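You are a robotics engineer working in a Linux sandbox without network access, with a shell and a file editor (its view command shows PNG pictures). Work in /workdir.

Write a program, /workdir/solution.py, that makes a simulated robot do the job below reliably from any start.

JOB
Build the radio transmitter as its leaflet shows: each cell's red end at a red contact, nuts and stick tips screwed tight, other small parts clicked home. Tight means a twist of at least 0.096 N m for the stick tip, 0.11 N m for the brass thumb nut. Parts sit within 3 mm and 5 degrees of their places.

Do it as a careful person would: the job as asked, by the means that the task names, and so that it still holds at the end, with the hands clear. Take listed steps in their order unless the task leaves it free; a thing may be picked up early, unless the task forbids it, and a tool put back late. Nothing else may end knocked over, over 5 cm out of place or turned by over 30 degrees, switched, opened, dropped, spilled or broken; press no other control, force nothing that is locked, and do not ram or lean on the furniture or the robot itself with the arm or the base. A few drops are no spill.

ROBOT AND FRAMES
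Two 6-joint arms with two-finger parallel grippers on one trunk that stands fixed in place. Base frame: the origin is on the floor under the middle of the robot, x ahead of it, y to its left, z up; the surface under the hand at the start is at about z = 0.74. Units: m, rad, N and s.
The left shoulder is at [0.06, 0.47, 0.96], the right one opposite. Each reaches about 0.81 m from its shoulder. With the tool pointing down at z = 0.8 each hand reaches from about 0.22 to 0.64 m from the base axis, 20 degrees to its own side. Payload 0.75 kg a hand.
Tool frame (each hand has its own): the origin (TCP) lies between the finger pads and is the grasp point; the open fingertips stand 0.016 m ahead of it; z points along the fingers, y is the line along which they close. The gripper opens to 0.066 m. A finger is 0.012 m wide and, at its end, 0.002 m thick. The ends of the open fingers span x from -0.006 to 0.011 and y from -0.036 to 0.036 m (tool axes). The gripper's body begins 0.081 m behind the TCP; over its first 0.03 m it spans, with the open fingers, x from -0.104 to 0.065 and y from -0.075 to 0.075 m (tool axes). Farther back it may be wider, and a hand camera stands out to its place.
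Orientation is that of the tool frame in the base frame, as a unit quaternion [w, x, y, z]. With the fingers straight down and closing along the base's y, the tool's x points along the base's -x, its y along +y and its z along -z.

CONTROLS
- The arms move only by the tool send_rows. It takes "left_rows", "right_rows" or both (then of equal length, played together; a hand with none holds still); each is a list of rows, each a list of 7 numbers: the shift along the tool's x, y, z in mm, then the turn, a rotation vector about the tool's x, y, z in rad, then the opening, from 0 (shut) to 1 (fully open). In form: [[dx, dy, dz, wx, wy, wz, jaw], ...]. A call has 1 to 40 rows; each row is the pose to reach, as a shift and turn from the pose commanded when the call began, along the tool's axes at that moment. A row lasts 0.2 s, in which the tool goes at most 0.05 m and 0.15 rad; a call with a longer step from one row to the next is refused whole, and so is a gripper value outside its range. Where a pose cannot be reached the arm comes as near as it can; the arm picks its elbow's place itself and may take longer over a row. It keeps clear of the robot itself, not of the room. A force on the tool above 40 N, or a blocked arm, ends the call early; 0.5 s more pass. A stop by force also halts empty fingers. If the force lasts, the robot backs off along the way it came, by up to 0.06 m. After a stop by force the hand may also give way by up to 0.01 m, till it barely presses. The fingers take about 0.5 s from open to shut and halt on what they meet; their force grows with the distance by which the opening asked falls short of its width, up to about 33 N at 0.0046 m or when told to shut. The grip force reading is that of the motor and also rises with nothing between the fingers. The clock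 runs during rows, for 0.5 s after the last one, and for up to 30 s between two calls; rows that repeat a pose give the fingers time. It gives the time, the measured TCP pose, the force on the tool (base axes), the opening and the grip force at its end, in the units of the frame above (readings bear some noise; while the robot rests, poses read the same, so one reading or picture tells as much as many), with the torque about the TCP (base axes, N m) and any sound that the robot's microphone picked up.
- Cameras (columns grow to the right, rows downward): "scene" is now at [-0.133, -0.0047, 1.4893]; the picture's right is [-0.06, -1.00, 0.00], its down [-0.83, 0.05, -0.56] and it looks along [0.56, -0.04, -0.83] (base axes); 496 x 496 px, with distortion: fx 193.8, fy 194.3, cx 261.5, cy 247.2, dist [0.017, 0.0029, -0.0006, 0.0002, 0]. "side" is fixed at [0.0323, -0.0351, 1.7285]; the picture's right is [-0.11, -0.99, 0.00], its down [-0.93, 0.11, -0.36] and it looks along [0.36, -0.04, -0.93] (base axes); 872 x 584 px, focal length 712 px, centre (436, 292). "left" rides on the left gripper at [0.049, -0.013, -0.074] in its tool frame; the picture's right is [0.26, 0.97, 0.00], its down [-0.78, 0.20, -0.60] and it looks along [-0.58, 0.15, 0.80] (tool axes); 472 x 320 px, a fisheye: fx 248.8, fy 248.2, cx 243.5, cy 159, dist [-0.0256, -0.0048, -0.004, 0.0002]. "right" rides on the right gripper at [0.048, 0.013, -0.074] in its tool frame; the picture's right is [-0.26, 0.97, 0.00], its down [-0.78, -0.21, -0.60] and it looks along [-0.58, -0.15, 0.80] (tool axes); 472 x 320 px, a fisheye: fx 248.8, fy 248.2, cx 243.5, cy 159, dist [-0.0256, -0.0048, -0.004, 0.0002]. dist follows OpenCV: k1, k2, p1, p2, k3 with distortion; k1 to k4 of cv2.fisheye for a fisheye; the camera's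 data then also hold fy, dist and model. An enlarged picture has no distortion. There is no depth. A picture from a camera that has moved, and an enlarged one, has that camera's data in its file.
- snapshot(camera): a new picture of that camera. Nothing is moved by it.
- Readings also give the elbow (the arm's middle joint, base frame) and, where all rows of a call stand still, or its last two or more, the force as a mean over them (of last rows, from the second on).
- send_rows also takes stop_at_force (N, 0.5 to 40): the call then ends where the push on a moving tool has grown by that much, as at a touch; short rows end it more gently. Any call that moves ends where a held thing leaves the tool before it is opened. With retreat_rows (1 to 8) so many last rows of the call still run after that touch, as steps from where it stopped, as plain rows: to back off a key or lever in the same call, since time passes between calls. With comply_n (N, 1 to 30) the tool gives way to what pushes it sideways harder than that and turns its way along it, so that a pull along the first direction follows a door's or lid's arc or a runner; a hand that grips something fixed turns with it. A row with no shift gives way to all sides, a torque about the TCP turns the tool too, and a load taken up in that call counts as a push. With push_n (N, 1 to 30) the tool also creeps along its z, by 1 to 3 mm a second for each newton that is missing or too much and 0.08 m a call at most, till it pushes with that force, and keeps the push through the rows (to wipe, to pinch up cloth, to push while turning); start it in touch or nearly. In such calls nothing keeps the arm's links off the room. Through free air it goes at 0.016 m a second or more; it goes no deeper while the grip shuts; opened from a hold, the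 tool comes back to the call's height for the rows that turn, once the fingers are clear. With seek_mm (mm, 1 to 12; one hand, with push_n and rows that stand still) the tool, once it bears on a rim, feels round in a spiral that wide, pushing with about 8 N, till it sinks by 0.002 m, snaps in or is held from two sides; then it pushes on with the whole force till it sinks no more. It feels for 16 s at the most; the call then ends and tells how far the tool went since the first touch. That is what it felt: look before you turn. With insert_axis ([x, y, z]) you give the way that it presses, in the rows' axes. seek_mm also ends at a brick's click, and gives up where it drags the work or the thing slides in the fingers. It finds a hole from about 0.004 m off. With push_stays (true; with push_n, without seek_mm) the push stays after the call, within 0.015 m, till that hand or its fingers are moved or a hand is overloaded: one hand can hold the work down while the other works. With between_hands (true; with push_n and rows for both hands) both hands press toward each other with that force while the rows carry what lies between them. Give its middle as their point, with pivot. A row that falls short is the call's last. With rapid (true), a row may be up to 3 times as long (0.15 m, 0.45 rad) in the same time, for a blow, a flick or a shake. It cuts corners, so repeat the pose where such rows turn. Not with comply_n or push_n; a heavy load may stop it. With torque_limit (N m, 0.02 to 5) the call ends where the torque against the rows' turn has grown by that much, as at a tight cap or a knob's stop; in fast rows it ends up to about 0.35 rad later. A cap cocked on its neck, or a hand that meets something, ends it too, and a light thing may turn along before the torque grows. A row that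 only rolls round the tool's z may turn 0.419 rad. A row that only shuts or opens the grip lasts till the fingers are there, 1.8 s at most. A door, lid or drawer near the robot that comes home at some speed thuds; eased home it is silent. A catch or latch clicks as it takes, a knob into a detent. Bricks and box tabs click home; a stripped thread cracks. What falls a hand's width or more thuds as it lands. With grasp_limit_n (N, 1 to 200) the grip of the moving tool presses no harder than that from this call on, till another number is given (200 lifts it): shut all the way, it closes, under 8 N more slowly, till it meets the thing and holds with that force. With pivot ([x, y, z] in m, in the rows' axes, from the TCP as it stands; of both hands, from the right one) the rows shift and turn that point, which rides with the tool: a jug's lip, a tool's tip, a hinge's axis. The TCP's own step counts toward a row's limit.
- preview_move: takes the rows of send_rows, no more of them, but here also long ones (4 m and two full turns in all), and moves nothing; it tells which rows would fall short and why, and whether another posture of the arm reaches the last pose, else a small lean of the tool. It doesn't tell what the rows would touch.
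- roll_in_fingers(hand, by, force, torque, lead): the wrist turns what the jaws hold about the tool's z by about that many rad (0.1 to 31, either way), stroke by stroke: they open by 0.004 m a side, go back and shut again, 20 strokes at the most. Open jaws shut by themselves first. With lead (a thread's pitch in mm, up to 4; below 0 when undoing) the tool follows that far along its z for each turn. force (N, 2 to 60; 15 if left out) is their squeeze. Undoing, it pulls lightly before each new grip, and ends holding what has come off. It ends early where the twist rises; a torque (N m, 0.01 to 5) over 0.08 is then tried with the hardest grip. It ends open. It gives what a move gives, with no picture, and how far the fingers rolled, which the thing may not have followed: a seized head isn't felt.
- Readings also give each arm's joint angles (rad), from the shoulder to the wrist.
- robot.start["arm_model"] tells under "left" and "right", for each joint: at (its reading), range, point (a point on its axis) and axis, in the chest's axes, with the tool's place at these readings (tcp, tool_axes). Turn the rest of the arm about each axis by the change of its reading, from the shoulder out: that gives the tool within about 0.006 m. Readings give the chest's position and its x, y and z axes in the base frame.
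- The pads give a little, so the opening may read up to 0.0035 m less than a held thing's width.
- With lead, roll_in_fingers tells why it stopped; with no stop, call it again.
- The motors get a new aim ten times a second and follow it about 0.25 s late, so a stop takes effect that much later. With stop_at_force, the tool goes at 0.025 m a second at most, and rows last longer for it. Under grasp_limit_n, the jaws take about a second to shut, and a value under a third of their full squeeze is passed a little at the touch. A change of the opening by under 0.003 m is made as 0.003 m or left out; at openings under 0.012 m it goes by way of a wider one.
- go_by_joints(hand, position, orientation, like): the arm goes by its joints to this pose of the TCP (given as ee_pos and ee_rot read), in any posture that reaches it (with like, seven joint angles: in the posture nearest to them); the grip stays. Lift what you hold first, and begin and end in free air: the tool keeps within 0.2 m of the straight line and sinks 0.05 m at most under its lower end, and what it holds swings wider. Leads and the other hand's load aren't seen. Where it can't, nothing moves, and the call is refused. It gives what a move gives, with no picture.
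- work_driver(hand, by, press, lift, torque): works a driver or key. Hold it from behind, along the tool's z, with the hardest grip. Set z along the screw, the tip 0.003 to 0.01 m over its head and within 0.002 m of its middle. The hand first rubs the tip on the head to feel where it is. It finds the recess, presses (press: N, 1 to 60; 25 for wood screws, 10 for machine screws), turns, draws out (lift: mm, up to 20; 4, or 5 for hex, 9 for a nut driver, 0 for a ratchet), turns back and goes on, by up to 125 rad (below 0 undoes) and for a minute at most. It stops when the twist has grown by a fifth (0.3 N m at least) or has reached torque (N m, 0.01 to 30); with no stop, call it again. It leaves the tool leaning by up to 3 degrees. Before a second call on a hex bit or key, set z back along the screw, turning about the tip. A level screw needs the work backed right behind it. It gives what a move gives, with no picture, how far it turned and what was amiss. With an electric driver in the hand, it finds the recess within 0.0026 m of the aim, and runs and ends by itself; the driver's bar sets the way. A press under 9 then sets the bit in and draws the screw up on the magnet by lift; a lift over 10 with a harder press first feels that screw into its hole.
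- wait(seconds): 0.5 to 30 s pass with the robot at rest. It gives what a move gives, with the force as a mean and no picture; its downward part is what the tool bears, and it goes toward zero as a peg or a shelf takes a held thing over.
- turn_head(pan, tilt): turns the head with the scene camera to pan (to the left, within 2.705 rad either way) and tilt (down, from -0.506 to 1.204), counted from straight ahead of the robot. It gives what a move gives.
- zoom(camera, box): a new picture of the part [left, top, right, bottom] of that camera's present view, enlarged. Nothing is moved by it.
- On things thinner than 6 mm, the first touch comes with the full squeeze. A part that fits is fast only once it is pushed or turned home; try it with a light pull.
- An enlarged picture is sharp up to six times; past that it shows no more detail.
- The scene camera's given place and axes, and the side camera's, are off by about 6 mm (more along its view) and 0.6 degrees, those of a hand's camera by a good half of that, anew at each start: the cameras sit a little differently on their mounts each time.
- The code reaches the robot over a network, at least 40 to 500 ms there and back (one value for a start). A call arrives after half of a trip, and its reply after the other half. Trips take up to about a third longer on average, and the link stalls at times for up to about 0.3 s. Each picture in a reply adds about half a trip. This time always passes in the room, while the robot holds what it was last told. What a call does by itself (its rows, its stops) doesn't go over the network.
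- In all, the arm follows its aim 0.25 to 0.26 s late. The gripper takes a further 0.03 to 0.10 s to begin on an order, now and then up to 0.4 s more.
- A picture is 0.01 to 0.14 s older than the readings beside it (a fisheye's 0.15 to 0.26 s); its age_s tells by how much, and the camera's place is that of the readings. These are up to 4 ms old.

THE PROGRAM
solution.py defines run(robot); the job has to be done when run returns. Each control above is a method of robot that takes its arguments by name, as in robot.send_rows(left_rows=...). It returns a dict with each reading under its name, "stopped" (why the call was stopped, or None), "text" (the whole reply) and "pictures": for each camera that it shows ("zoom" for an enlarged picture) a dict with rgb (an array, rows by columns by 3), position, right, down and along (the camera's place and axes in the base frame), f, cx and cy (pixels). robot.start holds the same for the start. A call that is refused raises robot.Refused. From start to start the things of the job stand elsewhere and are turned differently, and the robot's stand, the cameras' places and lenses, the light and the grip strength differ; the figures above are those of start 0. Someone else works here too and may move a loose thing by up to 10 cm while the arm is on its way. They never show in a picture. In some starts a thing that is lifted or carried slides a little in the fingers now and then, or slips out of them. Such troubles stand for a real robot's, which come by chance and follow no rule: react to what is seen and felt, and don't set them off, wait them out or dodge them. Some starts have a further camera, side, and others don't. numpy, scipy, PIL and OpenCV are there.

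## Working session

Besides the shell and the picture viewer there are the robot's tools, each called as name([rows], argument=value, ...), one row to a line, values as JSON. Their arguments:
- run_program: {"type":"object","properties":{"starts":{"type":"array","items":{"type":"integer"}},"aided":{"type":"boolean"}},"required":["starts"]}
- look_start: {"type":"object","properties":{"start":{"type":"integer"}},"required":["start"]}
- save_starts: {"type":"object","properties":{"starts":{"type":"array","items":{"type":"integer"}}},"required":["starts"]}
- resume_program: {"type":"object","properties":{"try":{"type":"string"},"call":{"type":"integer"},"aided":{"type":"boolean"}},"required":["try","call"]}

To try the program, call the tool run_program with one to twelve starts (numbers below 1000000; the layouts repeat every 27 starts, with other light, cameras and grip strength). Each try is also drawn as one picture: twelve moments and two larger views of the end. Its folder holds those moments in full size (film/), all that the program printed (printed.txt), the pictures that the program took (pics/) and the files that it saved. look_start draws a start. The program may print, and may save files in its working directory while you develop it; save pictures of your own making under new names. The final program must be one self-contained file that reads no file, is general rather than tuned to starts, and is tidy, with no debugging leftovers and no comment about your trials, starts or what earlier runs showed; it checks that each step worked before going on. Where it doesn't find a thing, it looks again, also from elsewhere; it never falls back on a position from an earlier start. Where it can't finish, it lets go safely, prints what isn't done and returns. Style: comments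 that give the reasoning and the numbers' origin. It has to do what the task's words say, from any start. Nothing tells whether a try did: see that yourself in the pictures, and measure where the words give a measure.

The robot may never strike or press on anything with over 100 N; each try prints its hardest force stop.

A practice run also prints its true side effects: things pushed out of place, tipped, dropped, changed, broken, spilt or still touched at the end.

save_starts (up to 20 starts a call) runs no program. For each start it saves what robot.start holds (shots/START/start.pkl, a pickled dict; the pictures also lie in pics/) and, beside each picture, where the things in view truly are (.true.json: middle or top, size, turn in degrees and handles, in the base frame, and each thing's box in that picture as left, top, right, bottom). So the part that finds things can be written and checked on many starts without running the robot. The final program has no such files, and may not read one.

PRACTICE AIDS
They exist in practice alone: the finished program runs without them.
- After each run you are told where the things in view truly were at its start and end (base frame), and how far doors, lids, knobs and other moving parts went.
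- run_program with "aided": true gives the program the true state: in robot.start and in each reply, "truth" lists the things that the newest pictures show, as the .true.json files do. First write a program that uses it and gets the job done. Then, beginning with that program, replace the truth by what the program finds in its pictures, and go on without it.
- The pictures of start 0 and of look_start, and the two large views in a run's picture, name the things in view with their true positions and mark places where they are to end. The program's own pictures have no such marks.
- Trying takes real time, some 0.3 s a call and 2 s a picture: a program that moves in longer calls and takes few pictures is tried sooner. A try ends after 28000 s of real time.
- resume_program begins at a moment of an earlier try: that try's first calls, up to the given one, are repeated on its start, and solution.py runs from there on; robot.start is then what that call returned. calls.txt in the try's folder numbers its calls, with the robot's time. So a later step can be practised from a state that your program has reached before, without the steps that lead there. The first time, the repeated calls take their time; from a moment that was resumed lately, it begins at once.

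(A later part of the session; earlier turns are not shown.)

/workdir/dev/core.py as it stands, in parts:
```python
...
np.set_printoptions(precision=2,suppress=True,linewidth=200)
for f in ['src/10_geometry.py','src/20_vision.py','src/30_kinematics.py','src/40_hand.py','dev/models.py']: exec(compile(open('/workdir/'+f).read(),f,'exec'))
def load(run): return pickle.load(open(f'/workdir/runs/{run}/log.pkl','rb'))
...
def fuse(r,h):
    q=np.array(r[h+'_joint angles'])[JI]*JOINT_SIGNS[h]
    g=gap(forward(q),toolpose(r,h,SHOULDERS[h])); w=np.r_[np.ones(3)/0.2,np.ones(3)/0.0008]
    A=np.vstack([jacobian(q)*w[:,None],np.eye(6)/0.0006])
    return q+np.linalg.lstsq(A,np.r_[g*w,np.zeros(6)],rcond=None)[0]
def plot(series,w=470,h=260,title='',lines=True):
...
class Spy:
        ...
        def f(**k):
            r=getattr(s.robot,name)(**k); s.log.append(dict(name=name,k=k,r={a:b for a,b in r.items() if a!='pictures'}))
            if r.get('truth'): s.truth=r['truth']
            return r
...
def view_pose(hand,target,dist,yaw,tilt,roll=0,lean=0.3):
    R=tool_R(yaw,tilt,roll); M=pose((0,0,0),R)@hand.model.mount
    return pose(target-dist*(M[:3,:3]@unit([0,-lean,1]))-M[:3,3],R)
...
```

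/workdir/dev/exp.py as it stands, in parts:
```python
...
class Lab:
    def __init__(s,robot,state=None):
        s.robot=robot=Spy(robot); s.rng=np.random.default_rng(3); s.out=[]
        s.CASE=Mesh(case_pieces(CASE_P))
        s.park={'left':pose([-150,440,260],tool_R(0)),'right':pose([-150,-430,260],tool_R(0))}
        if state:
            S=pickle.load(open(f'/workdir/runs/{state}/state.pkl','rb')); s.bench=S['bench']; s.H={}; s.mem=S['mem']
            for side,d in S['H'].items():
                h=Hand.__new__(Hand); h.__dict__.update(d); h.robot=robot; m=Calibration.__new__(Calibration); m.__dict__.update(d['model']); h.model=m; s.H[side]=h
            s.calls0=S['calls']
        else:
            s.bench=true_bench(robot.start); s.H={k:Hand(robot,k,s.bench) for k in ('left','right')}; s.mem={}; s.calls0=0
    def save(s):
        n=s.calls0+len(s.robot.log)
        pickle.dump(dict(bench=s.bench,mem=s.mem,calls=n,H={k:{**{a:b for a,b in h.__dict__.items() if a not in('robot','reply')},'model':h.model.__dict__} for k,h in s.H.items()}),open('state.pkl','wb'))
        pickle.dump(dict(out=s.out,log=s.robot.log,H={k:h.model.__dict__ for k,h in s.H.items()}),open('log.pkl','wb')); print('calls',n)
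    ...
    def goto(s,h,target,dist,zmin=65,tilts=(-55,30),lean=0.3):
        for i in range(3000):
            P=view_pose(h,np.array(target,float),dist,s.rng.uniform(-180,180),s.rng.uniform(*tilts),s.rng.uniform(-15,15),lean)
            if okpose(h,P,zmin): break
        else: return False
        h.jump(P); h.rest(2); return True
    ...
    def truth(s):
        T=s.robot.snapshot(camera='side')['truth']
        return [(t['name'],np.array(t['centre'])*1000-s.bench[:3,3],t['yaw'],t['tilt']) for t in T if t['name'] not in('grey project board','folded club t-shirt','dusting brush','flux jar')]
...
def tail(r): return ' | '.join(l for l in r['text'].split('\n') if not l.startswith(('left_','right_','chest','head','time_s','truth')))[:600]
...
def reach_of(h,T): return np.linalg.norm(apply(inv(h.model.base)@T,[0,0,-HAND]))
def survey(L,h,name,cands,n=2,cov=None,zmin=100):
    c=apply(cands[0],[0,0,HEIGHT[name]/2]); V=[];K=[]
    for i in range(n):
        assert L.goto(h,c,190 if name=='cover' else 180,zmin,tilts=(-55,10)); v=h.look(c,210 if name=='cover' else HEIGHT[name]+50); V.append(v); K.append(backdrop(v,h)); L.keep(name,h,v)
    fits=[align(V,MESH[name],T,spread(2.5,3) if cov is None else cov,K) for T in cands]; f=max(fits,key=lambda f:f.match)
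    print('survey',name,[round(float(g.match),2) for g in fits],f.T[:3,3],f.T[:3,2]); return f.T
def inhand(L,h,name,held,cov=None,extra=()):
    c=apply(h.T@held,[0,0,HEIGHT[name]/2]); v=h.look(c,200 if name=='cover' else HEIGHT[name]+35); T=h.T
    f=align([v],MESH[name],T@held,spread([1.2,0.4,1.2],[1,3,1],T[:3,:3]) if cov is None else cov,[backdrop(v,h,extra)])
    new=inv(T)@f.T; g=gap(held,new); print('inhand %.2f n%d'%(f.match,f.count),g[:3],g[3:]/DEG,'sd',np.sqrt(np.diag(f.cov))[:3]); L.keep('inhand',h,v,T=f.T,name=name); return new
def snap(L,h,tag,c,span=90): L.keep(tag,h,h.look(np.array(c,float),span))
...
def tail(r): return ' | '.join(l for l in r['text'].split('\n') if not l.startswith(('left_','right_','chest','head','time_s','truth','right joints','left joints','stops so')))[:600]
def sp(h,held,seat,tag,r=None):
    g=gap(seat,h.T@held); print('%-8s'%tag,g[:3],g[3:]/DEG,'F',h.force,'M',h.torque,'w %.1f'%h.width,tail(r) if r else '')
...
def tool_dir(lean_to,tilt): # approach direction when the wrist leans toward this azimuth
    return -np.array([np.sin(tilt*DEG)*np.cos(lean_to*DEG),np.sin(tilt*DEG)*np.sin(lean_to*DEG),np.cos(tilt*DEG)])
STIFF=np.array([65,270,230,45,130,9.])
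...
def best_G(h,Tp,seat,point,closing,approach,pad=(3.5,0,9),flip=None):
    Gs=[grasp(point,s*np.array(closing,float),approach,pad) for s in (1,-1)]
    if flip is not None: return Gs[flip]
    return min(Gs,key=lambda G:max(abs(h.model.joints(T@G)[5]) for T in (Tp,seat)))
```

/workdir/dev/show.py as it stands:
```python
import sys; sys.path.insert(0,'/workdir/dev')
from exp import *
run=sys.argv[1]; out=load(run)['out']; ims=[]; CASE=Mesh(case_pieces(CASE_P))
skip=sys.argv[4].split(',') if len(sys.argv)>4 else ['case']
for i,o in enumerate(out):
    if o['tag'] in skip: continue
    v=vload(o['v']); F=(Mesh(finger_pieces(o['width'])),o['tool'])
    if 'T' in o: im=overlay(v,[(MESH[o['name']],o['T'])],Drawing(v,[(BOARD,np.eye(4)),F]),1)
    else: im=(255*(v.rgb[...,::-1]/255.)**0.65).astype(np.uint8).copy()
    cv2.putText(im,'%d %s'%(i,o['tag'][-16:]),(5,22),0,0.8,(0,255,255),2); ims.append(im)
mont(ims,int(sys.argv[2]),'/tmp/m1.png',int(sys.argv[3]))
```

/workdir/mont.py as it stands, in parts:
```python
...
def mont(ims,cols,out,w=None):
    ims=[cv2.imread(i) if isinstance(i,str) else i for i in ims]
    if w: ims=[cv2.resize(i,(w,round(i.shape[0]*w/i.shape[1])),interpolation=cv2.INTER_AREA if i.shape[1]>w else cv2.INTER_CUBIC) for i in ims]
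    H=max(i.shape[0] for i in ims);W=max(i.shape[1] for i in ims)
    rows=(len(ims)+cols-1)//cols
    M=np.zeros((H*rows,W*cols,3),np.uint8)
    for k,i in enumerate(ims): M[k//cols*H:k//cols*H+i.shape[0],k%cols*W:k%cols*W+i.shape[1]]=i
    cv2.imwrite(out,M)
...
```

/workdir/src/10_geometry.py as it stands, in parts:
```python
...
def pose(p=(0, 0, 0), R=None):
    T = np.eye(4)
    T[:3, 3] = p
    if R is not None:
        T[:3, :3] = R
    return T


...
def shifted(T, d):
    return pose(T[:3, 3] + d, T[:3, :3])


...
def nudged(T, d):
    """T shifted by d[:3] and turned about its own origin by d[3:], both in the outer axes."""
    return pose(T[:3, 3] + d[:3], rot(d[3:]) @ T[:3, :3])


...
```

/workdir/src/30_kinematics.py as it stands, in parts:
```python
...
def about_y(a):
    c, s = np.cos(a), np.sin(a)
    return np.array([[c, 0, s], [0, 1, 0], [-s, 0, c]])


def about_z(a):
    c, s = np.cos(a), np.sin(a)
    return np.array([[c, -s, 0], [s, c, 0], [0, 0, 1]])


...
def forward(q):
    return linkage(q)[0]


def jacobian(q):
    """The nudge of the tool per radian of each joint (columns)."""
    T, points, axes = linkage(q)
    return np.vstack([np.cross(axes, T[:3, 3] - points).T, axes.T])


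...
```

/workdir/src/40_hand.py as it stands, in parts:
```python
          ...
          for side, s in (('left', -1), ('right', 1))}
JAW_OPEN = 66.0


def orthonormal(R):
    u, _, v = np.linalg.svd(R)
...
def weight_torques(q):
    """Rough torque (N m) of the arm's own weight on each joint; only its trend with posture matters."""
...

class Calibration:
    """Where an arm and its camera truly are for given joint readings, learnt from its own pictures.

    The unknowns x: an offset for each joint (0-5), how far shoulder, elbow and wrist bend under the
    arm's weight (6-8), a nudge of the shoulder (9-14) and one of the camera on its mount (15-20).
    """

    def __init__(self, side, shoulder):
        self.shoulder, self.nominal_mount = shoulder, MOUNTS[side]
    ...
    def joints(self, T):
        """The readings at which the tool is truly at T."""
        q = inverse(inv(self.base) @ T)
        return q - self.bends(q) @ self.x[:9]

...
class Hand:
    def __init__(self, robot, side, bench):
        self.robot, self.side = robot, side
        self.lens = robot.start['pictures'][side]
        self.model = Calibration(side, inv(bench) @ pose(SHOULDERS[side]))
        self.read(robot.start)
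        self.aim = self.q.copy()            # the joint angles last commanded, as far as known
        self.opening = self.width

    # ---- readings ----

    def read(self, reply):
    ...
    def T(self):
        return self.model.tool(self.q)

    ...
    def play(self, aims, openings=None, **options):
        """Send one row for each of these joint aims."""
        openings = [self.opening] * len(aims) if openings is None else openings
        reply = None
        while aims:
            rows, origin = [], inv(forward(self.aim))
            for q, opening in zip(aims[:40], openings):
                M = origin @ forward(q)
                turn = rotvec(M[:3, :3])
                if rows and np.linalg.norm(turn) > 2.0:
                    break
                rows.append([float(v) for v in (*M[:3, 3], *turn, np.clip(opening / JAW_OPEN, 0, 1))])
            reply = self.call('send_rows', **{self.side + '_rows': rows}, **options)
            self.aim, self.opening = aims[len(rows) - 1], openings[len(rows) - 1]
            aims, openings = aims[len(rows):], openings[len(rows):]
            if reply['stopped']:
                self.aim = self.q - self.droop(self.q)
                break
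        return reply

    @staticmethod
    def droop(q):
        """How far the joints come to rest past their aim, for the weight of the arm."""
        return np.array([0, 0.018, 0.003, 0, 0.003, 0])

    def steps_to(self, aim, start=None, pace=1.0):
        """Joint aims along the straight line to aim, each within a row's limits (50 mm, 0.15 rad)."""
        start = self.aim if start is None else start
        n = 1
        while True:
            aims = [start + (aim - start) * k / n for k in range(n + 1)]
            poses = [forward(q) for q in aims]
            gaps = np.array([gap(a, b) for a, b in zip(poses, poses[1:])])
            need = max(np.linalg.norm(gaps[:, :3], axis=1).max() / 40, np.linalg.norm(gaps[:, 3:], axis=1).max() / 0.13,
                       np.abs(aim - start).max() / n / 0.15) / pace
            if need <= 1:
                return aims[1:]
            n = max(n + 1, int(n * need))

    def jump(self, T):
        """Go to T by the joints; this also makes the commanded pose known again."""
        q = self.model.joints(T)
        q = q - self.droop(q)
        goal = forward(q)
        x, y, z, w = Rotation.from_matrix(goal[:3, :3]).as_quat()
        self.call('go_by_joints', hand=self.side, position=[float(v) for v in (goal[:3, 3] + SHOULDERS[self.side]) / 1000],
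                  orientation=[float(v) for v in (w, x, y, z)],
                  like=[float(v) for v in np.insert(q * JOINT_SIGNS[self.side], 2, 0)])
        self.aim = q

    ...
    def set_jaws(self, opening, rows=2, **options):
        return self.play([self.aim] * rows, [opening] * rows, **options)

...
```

View /tmp/m1.png

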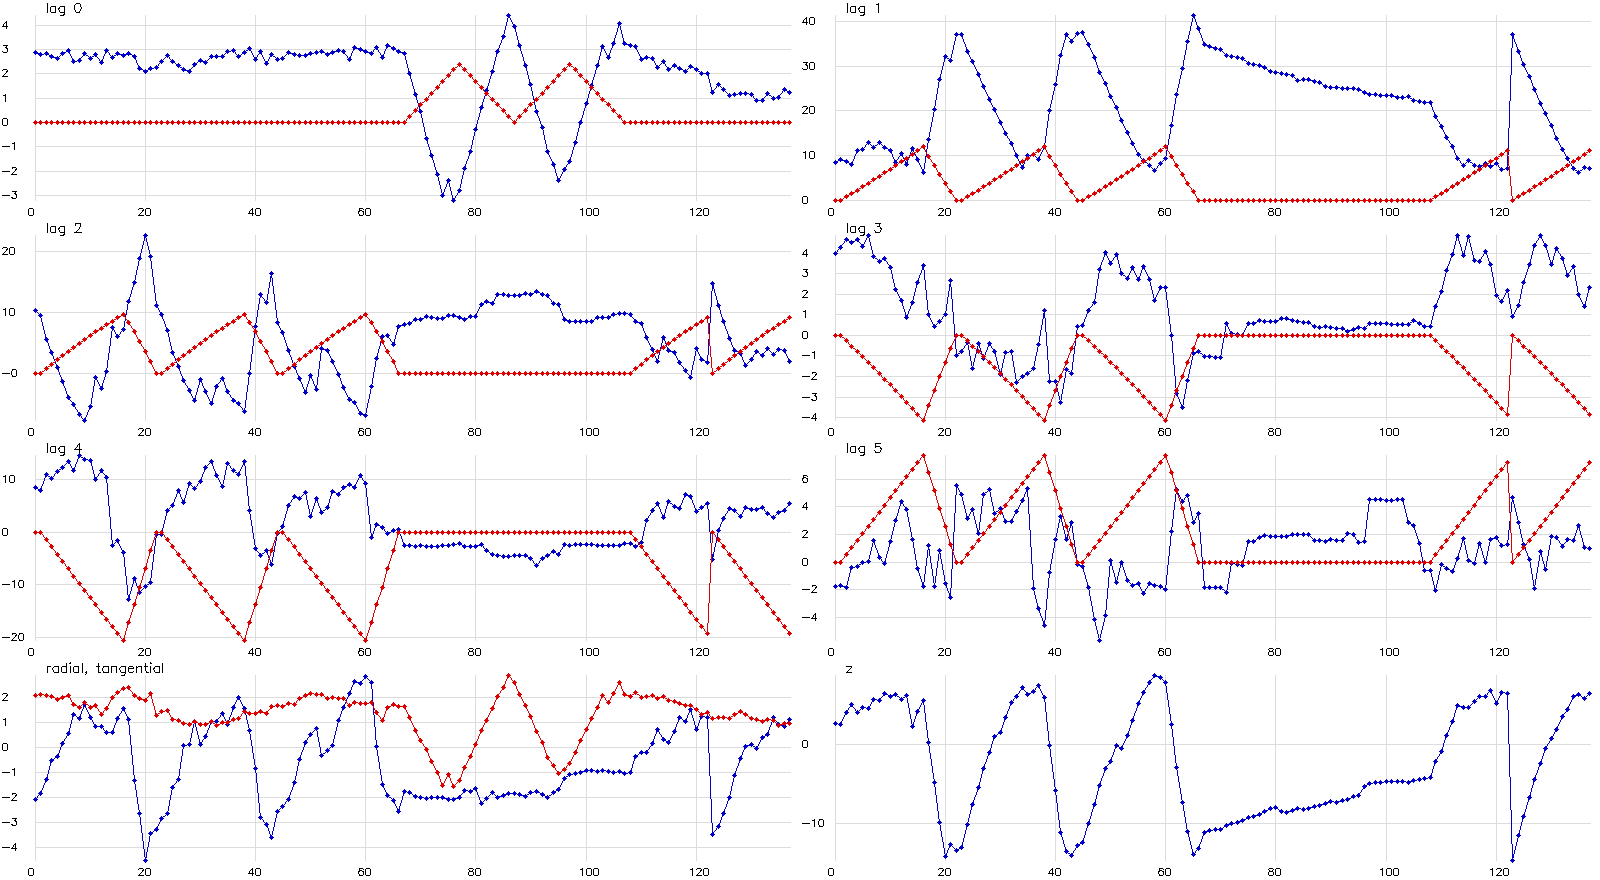

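```bash
cd /workdir; cat > /tmp/a.py <<'E'
import sys; sys.path.insert(0,'/workdir/dev')
from exp import *
print(weight_torques(np.array([0.88,0.7,1.18,-0.34,1.03,0.95]))/STIFF*1000)
ims=[]
for run in ('013_start1','013_start4'):
    log=load(run)['log']; R=[]; prev={}
    for a,b in zip(log,log[1:]):
        if a['name']=='go_by_joints':
            s=a['k']['hand']; aim=np.delete(a['k']['like'],2)*JOINT_SIGNS[s]; r=b['r'] if b['name']=='send_rows' else a['r']; q=fuse(r,s)
            if s in prev: R.append((weight_torques(q)/STIFF*1000,(q-aim)*1000,np.sign(q-prev[s]),s=='left'))
            prev[s]=q
    W,Lg,S,Lf=[np.array(x) for x in zip(*R)]
    for j in range(6):
        c=np.linalg.lstsq(np.c_[W[:,j],S[:,j]],Lg[:,j],rcond=None)[0]; print(run,j,c,(Lg[:,j]-np.c_[W[:,j],S[:,j]]@c).std())
        if j in(1,2,4): ims.append(plot([(W[m,j],Lg[m,j]) for m in ((S[:,j]>0)&~Lf,(S[:,j]<0)&~Lf,(S[:,j]>0)&Lf,(S[:,j]<0)&Lf)],lines=False,title=str(j)))
mont(ims,3,'/tmp/m1.png')
E
python3 /tmp/a.py
```

```text
[-0.   46.48 24.    4.8   1.23  0.  ]
013_start1 0 [ 0.   -1.88] 1.8542823875454477
013_start1 1 [  0.46 -12.04] 3.532874059748209
013_start1 2 [ 0.26 -4.31] 3.0995771046711216
013_start1 3 [ 0.54 -2.29] 3.152031622692401
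013_start1 4 [ 0.79 -1.49] 3.193410790980157
013_start1 5 [ 0.  -3.6] 3.7089034901644258
013_start4 0 [ 0.   -1.45] 1.655960728982712
013_start4 1 [  0.46 -13.28] 2.774865575963531
013_start4 2 [ 0.3 -6.3] 3.2617310557092263
013_start4 3 [ 0.26 -3.61] 3.5134510846779397
013_start4 4 [ 0.62 -2.18] 3.202722851009375
013_start4 5 [ 0.   -2.43] 4.254212559621373
```

View /tmp/m1.png

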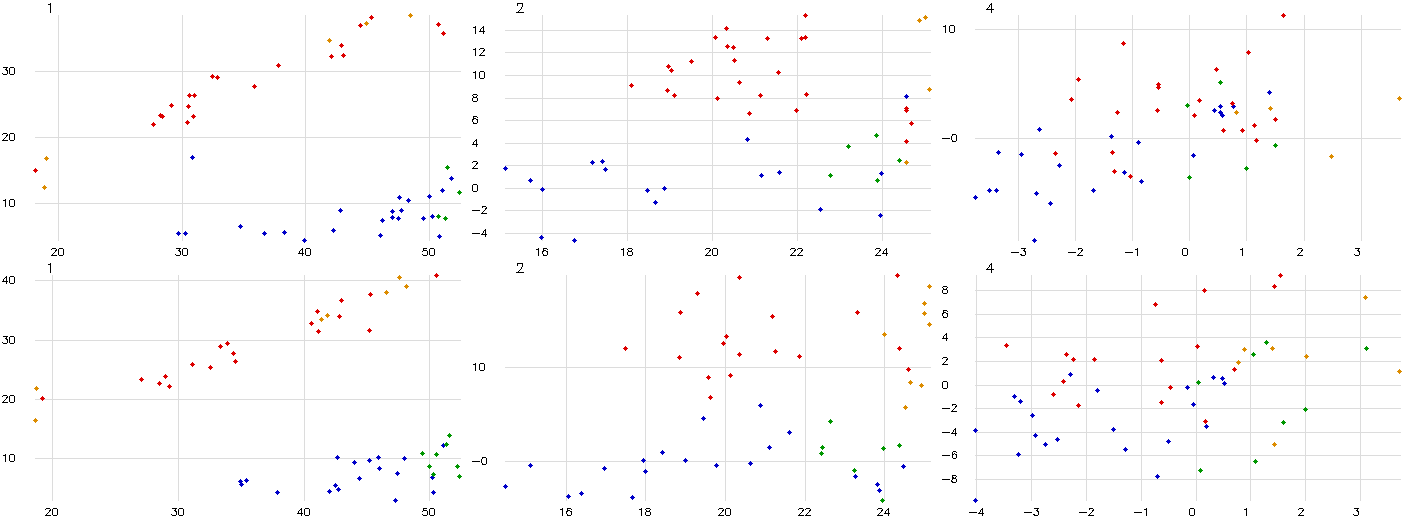

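```bash
cd /workdir; python3 - <<'E'
s=open('src/40_hand.py').read()
a=s.index("    @staticmethod\n    def droop(q):"); b=s.index("    def steps_to(")
s=s[:a]+'''    def line(self, T, pace=1.0):
        """Joint angles along the straight line from here to T, 40 mm and 0.12 rad apart at full pace."""
        start = self.T
        g = gap(start, T)
        n = int(max(np.linalg.norm(g[:3]) / 40, np.linalg.norm(g[3:]) / 0.12) / pace) + 1
        return [self.model.joints(nudged(start, g * k / n)) for k in range(1, n + 1)]

    def follow(self, path, load=None, hold=1, **options):
        """Lead the joints along a path, aiming past each point by what sag and friction will take.

        load is a force (N, bench axes) that the fingertips are to exert on top of that.
        """
        # A joint that keeps its direction also keeps most of the error that it had last time.
        bias = 0.0 if load is not None or self.loaded else 0.7 * (self.q - self.aim - lag(self.q, self.way))
        bias = np.clip(bias, -0.008, 0.008) * np.ones(6)
        aims, last, way = [], self.q, self.way
        for q in path:
            moving = np.abs(q - last) > 0.0006
            turned = np.where(moving, np.sign(q - last), way)
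            bias[turned != self.way] = 0
            last, way = np.where(moving, q, last), turned
            aims.append(q - lag(q, way) - bias + (0 if load is None else self.strain(q, load)))
        rows = []
        for aim in aims:
            rows += self.steps_to(aim, rows[-1] if rows else None)
        reply = self.play(rows + rows[-1:] * hold, **options)
        self.way, self.loaded = way, load is not None
        return reply

    def move(self, T, pace=1.0, **options):
        return self.follow(self.line(T, pace), **options)

    def strain(self, q, force):
        """How far the aim must lie beyond the joints for the pads to exert a force."""
        arm = forward(q)[:3, :3] @ PAD
        return jacobian(q).T @ np.r_[force, np.cross(arm, force)] / 1000 / STIFFNESS

    def relax(self):
        """Aim at where the joints are, so that the hand neither presses nor springs when it lets go."""
        aim = self.q - lag(self.q, 0)
        self.way, self.loaded = np.zeros(6), False
        return self.play(self.steps_to(aim, pace=0.3) + [aim])

'''+s[b:]
s=s.replace("self.aim = self.q - self.droop(self.q)","self.aim = self.q - lag(self.q, 0)")
s=s.replace("""        q = q - self.droop(q)
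""","""        self.way, self.loaded = np.sign(q - self.q), False
        q = q - lag(q, self.way)
""")
s=s.replace("        self.opening = self.width\n","        self.opening = self.width\n        self.way, self.loaded = np.zeros(6), False      # each joint's last direction; pressing or not\n")
s=s.replace('''class Calibration:''','''def lag(q, way):
    """How far the joints rest past their aim: the weight pulls them on, friction holds them back.

    The shares are fitted to free moves; the shoulder's friction grows with its load.
    """
    give = weight_torques(q) / STIFFNESS
    friction = np.array([0.0028, 0.001 + 0.3 * abs(give[1]), 0.007, 0.0025, 0.0035, 0.0025])
    return give * [0, 0.48, 0.27, 0.4, 0.7, 0] - way * friction


class Calibration:''')
s=s.replace("JAW_OPEN = 66.0\n","JAW_OPEN = 66.0\nPAD = np.array([3.5, 0, 9])                         # middle of the fingers' ends, in the tool frame\nSTIFFNESS = np.array([65, 270, 230, 45, 130, 9.0])    # N m / rad, measured with the hand held fast\n")
open('src/40_hand.py','w').write(s)
s=open('dev/exp.py').read()
s=s.replace("h.model=m; s.H[side]=h","h.model=m; s.H[side]=h; h.__dict__.setdefault('way',np.zeros(6)); h.__dict__.setdefault('loaded',False)")
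s=s.replace("view_pose(h,np.array(target,float),dist,","view_pose(h,np.array(target,float),dist+i*0.03,")
s+='''
def descend(h,P,top,bottom,step=3.0,log=None):
    h.move(shifted(P,[0,0,top]),0.6)
    for z in np.linspace(top,bottom,int(np.ceil((top-bottom)/step))+1)[1:]:
        h.move(shifted(P,[0,0,z]))
        if log is not None: log.append(gap(shifted(P,[0,0,z]),h.T)[:3])
def pick(L,h,name,Tp,G,opening,up=70,**o):
    P=Tp@G; print('pick reach %.0f'%reach_of(h,P),h.model.joints(P))
    h.jump(shifted(P,[0,0,up])); h.set_jaws(opening); log=[]; descend(h,P,22,0,5.5,log); print('at grasp',np.array(log).round(1).tolist())
    r=h.set_jaws(0,3,**o); held=inv(h.T)@Tp; print('w %.1f'%h.width,tail(r))
    h.move(shifted(P,[0,0,up]),0.6); return held
def hover(L,h,held,seat,dz,up=60):
    P=seat@inv(held); print('place reach %.0f'%reach_of(h,P),h.model.joints(P))
    h.jump(shifted(P,[0,0,up])); log=[]; descend(h,P,dz+10,dz,2.5,log); print('hover',np.array(log).round(1).tolist())
def press(h,held,seat,F,dz=None,ahead=0.5):
    z=(h.T@held)[2,3]-seat[2,3]-ahead if dz is None else dz
    return h.move(shifted(seat,[0,0,z])@inv(held),load=np.array([0,0,-F]),hold=2)
def away(L,h,opening,up=70):
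    h.relax(); r=h.set_jaws(opening,3); print('opened',tail(r)); h.move(shifted(h.T,[0,0,up]),0.6)
def insert(L,h,name,held,seat,dz,forces,opening,pull=True,up=80):
    hover(L,h,held,seat,dz,up)
    for z in np.arange(dz-2.5,-2,-2.5):
        r=h.move(shifted(seat,[0,0,z])@inv(held)); sp(h,held,seat,'z%d'%z,r)
        if gap(seat,h.T@held)[2]>z+2: break
    for n in forces:
        r=press(h,held,seat,n); sp(h,held,seat,'push%d'%n,r)
    h.relax(); held=inhand(L,h,name,held); sp(h,held,seat,'unload')
    if pull:
        for z in (2,4):
            r=h.move(shifted(seat,[0,0,z])@inv(held)); sp(h,held,seat,'pull%d'%z,r)
        snap(L,h,'pulled',seat[:3,3]+[0,0,10]); h.move(seat@inv(held)); r=press(h,held,seat,forces[-1]); sp(h,held,seat,'push',r)
    away(L,h,opening); snap(L,h,'after',seat[:3,3]+[0,0,10])
Ly=lambda y:about_z(y*DEG)@about_y(np.pi/2)
def lab(state):
    def deco(f):
        def run(robot):
            L=Lab(robot,state)
            try: f(L)
            finally: L.save()
        return run
    return deco
'''
open('dev/exp.py','w').write(s)
E
cat > solution.py <<'E'
import sys; sys.path.insert(0,'/workdir/dev')
from exp import *
@lab('013_start1')
def run(L):
    h=L.H['left']
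    Tp=survey(L,h,'cell',[pose(np.array([-154,107,9])-32.5*Ly(y)[:,2],Ly(y)) for y in (-3,177)]); Tp=pose(Tp[:3,3],Ly(np.arctan2(Tp[1,2],Tp[0,2])/DEG))
    seat=pose([-44,41+32.5,17.6],Ly(-90))
    G=best_G(h,Tp,seat,[0,0,32.5],[0,1,0],[np.cos(10*DEG),0,np.sin(10*DEG)],(3.5,0,11))
    held=pick(L,h,'cell',Tp,G,36,90); held=inhand(L,h,'cell',held)
    insert(L,h,'cell',held,seat,16,(4,8,12,16,20,25,30),26)
    h.jump(L.park['left'])
    h=L.H['right']
    Tp=survey(L,h,'display',[pose([-128,-199,0],about_z(-56*DEG))]); seat=pose([-12,0,16])
    G=best_G(h,Tp,seat,[0,0,14],[1,0,0],tool_dir(-90,25),(3.5,0,11))
    held=pick(L,h,'display',Tp,G,40,90); held=inhand(L,h,'display',held)
    insert(L,h,'display',held,seat,11,(4,8,12,16,20,25,30),32)
    h.jump(L.park['right'])
    print([t for t in L.truth() if 'cell' in t[0] or 'case' in t[0] or 'disp' in t[0]])
E
```

```text
(no output)
```

resume_program(try="013_start1", call=157, aided=true)

```text
start 1: the program ran to its end; ended at 296 s after 91 calls; force stops 1, the hardest at 44 N; side effects: none; picture: runs/019_start1/film.png
truly, at the start (base frame, m): stick unit middle [0.595, -0.07, 0.776], turned -98.0 degrees; stick unit middle [0.592, -0.288, 0.776], turned -64.0 degrees; transmitter cover middle [0.51, 0.185, 0.773], turned 0.0 degrees; lithium cell middle [0.286, 0.205, 0.757], turned 4.0 degrees; stick tip middle [0.32, -0.17, 0.758], turned -90.0 degrees; trim knob middle [0.594, -0.137, 0.756], turned -74.0 degrees; brass thumb nut middle [0.34, -0.299, 0.754], turned -76.0 degrees; lithium cell middle [0.331, 0.087, 0.757], turned -3.0 degrees; stick tip middle [0.431, -0.189, 0.755], turned 29.0 degrees; trim knob middle [0.571, -0.22, 0.756], turned -157.0 degrees; brass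 thumb nut middle [0.475, -0.287, 0.754], turned -162.0 degrees; display module middle [0.357, -0.219, 0.757], turned 34.0 degrees; radio module middle [0.513, -0.147, 0.76], turned 124.0 degrees; transmitter aerial middle [0.435, -0.275, 0.794], turned -90.0 degrees; folded club t-shirt middle [0.43, -0.468, 0.771], turned -89.0 degrees; folded club t-shirt middle [0.438, -0.463, 0.75], turned -91.0 degrees
truly, at the end (base frame, m): stick unit middle [0.595, -0.07, 0.776], turned -98.0 degrees; stick unit middle [0.592, -0.288, 0.776], turned -64.0 degrees; transmitter cover middle [0.51, 0.185, 0.773], turned 0.0 degrees; lithium cell middle [0.286, 0.205, 0.757], turned 4.0 degrees; stick tip middle [0.32, -0.17, 0.758], turned -90.0 degrees; trim knob middle [0.594, -0.137, 0.756], turned -74.0 degrees; brass thumb nut middle [0.34, -0.299, 0.754], turned -76.0 degrees; lithium cell middle [0.439, 0.02, 0.766], turned -89.0 degrees; stick tip middle [0.43, -0.188, 0.754], turned 119.0 degrees; trim knob middle [0.571, -0.22, 0.756], turned -157.0 degrees; brass thumb nut middle [0.475, -0.287, 0.754], turned -162.0 degrees; display module middle [0.472, -0.022, 0.778], turned 90.0 degrees; radio module middle [0.513, -0.147, 0.76], turned 124.0 degrees; transmitter aerial middle [0.425, -0.285, 0.794], turned -93.0 degrees; dusting brush middle [0.34, 0.465, 0.783], turned -90.0 degrees; flux jar middle [0.345, 0.365, 0.765], turned -90.0 degrees
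-0.56] sd [0.21 0.21 0.48]
unload   [-1.01  1.3  -3.28] [-4.29  0.09  0.35] F [-3.13  3.25  0.19] M [-0.17 -0.05 -0.01] w 16.8 
pull2    [ 0.03  1.74 -0.83] [0.03 0.19 0.11] F [-4.6  5.2  1.3] M [-0.26 -0.06  0.03] w 16.8 
pull4    [0.96 1.17 3.88] [0.3  0.08 0.03] F [-1.2  1.9 -2.5] M [-0.11 -0.04  0.08] w 16.8 
push     [ 0.69 -0.03 -1.26] [ 0.17 -0.45 -0.24] F [ 2.38 -3.34 24.06] M [ 0.01 -0.1   0.06] w 16.8 
opened 
survey display [0.68] [-129.12 -199.1    -1.08] [-0.01  0.02  1.  ]
pick reach 301 [ 0.77  0.36  2.29 -1.04  0.08  1.11]
at grasp [[0.2, -0.3, 0.1], [0.6, -1.7, 0.2], [0.2, 0.1, 0.5], [-0.1, 0.5, -0.1]]
w 23.0 
inhand 0.33 n700 [-2.76  0.82  1.  ] [ 2.21 -0.57 -1.54] sd [0.18 0.11 0.11]
place reach 555 [ 0.73  0.95  1.02  0.39  0.93 -1.09]
hover [[1.1, -0.7, -1.6], [-1.0, 2.1, 1.3], [-0.6, -1.5, -4.9], [-0.3, 0.1, -1.4]]
z8       [-0.39  0.36  8.47] [-0.02 -0.11  0.23] F [ 4.4  4.1 -1.7] M [-0.02  0.12  0.01] w 23.0 
z6       [-1.11 -0.26  6.66] [ 0.09  0.17 -0.07] F [-2.2 -0.2  8.5] M [-0.29  0.14  0.01] w 23.0 
z3       [-0.58  0.19  6.63] [ 0.1  -0.02 -0.14] F [-6.  -3.7  6.4] M [-0.15  0.16  0.01] w 23.0 
push4    [-0.12  0.56  6.5 ] [ 0.13 -0.12  0.2 ] F [-0.84 -0.46  7.87] M [-0.14 -0.02 -0.02] w 23.0 
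push8    [-0.22  0.49  6.41] [-0.16  0.17  0.13] F [-3.56 -3.36 12.04] M [-0.11  0.   -0.05] w 23.0 
push12   [-0.04  0.39  6.47] [ 0.03 -0.34  0.15] F [5.38 6.42 7.68] M [-0.06  0.05  0.07] w 23.0 
push16   [-0.01  0.51  6.11] [-0.02 -0.12  0.03] F [-1.26 -0.03 17.53] M [-0.11 -0.1  -0.02] w 23.0 
push20   [-0.34  0.43  5.82] [ 0.01  0.03 -0.09] F [ 3.43  4.13 24.  ] M [ 0.05 -0.1  -0.14] w 22.6 
push25   [-0.39  0.39  5.73] [-0.01  0.07 -0.18] F [ 2.12  3.66 26.52] M [ 0.11 -0.13 -0.15] w 22.6 
push30   [-0.37  0.28  3.94] [ 0.02 -0.09 -0.28] F [ 6.31  8.19 31.3 ] M [ 0.1   0.03 -0.1 ] w 22.6 
inhand 0.64 n700 [-2.77  1.19 -2.27] [-1.48 -2.72  1.04] sd [0.06 0.15 0.1 ]
unload   [-1.59  1.28  7.5 ] [ 2.51  1.82 -0.72] F [-0.9 -0.6 -0.4] M [ 0.03  0.02 -0.03] w 22.6 
pull2    [0.31 1.75 6.48] [ 0.35 -0.25 -0.08] F [-6.3 -6.2  6.7] M [-0.05  0.   -0.04] w 22.6 
pull4    [0.28 1.84 6.54] [ 0.18 -0.17 -0.05] F [-4.8 -4.   5.9] M [-0.03 -0.02 -0.08] w 22.6 
push     [-1.17  0.43  3.41] [-0.22 -0.3   0.16] F [ 8.4  10.17 20.66] M [ 0.16  0.04 -0.05] w 22.6 
opened 
[('lithium cell', array([-199.,  225.,    9.]), 4.0, 0), ('lithium cell', array([-46.,  40.,  18.]), -89.0, 0), ('display module', array([-13.,  -2.,  30.]), 90.0, 14)]
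calls 248
```

```bash
cd /workdir; cat runs/019_start1/printed.txt | head -36 | cut -c1-250;  python3 dev/show.py 019_start1 4 400 case,stick,cell,display
```

```text
survey cell [0.86, 0.54] [-187.13  108.64    8.23] [ 1.   -0.05 -0.02]
pick reach 447 [-0.97  0.63  1.68  0.12  0.75 -1.02]
at grasp [[-0.4, 1.5, -1.3], [0.7, 1.7, -0.0], [0.6, -0.4, -0.3], [-0.5, 0.4, 0.3]]
w 16.8 
inhand 0.73 n167 [-0.11  0.37 -0.35] [ 0.28 -0.8   0.97] sd [0.14 0.1  0.35]
place reach 565 [-0.79  0.98  0.94 -0.22  1.11  0.86]
hover [[-0.5, -1.4, 1.3], [1.4, 0.1, 0.0], [-2.5, 2.4, -4.5], [-1.5, 1.0, -2.5]]
z13      [ 0.19 -0.82 13.33] [ 0.   -0.09 -0.23] F [-4.5  4.4  0.7] M [ 0.01 -0.04 -0.02] w 16.8 
z11      [-0.29  0.4   8.18] [-0.09  0.03  0.16] F [-1.8  0.9  0.6] M [-0.05 -0.08  0.04] w 16.8 
z8       [-0.31  0.35  7.6 ] [-0.    0.1   0.01] F [-4.3  5.2  0.7] M [-0.13  0.    0.05] w 16.8 
z6       [ 1.08 -1.56  7.27] [-0.06 -0.03 -0.1 ] F [-4.3  6.1  2.1] M [-0.06 -0.07  0.06] w 16.8 
z3       [ 1.35 -1.51  5.78] [-0.47 -0.63  0.01] F [ 5.5 -6.1 -0.1] M [ 0.13  0.09 -0.01] w 16.8 
push4    [ 0.73 -1.17  5.61] [-0.4  -0.32 -0.02] F [-1.93  1.86  4.68] M [-0.06 -0.11 -0.03] w 16.8 
push8    [ 0.59 -1.36  5.01] [-0.21 -0.16 -0.01] F [-1.19 -0.04  9.19] M [-0.03 -0.05  0.03] w 16.8 
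push12   [-1.34  2.46  1.33] [ 0.62  0.05 -0.3 ] F [ 5.06 -6.45  5.68] M [-0.03 -0.01 -0.02] w 16.8 heard: snap
push16   [-1.1   1.81 -0.42] [ 0.45 -0.1  -0.15] F [-4.55  4.84 22.92] M [ 0.22  0.09 -0.08] w 16.8 
push20   [-0.85  1.57 -2.56] [ 0.62  0.15 -0.28] F [-7.54  7.84 25.35] M [ 0.1  -0.12  0.02] w 16.8 
push25   [-0.99  1.11 -3.52] [ 0.55  0.02 -0.28] F [-2.2   1.66 31.8 ] M [ 0.18  0.   -0.02] w 16.8 
push30   [-1.36  1.35 -3.05] [ 0.64  0.13 -0.19] F [-3.3  3.9  1.6] M [-0.2  -0.04 -0.01] w 16.8 stopped in row 2 (left hand): the force on the tool passed its limit at 44 N (the readings are from after the stop); the commanded pose is now the measur
inhand 0.50 n157 [-0.08 -0.    0.24] [-0.02 -4.94 -0.56] sd [0.21 0.21 0.48]
unload   [-1.01  1.3  -3.28] [-4.29  0.09  0.35] F [-3.13  3.25  0.19] M [-0.17 -0.05 -0.01] w 16.8 
pull2    [ 0.03  1.74 -0.83] [0.03 0.19 0.11] F [-4.6  5.2  1.3] M [-0.26 -0.06  0.03] w 16.8 
pull4    [0.96 1.17 3.88] [0.3  0.08 0.03] F [-1.2  1.9 -2.5] M [-0.11 -0.04  0.08] w 16.8 
push     [ 0.69 -0.03 -1.26] [ 0.17 -0.45 -0.24] F [ 2.38 -3.34 24.06] M [ 0.01 -0.1   0.06] w 16.8 
opened 
survey display [0.68] [-129.12 -199.1    -1.08] [-0.01  0.02  1.  ]
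pick reach 301 [ 0.77  0.36  2.29 -1.04  0.08  1.11]
at grasp [[0.2, -0.3, 0.1], [0.6, -1.7, 0.2], [0.2, 0.1, 0.5], [-0.1, 0.5, -0.1]]
w 23.0 
inhand 0.33 n700 [-2.76  0.82  1.  ] [ 2.21 -0.57 -1.54] sd [0.18 0.11 0.11]
place reach 555 [ 0.73  0.95  1.02  0.39  0.93 -1.09]
hover [[1.1, -0.7, -1.6], [-1.0, 2.1, 1.3], [-0.6, -1.5, -4.9], [-0.3, 0.1, -1.4]]
z8       [-0.39  0.36  8.47] [-0.02 -0.11  0.23] F [ 4.4  4.1 -1.7] M [-0.02  0.12  0.01] w 23.0 
z6       [-1.11 -0.26  6.66] [ 0.09  0.17 -0.07] F [-2.2 -0.2  8.5] M [-0.29  0.14  0.01] w 23.0 
z3       [-0.58  0.19  6.63] [ 0.1  -0.02 -0.14] F [-6.  -3.7  6.4] M [-0.15  0.16  0.01] w 23.0 
push4    [-0.12  0.56  6.5 ] [ 0.13 -0.12  0.2 ] F [-0.84 -0.46  7.87] M [-0.14 -0.02 -0.02] w 23.0 
```

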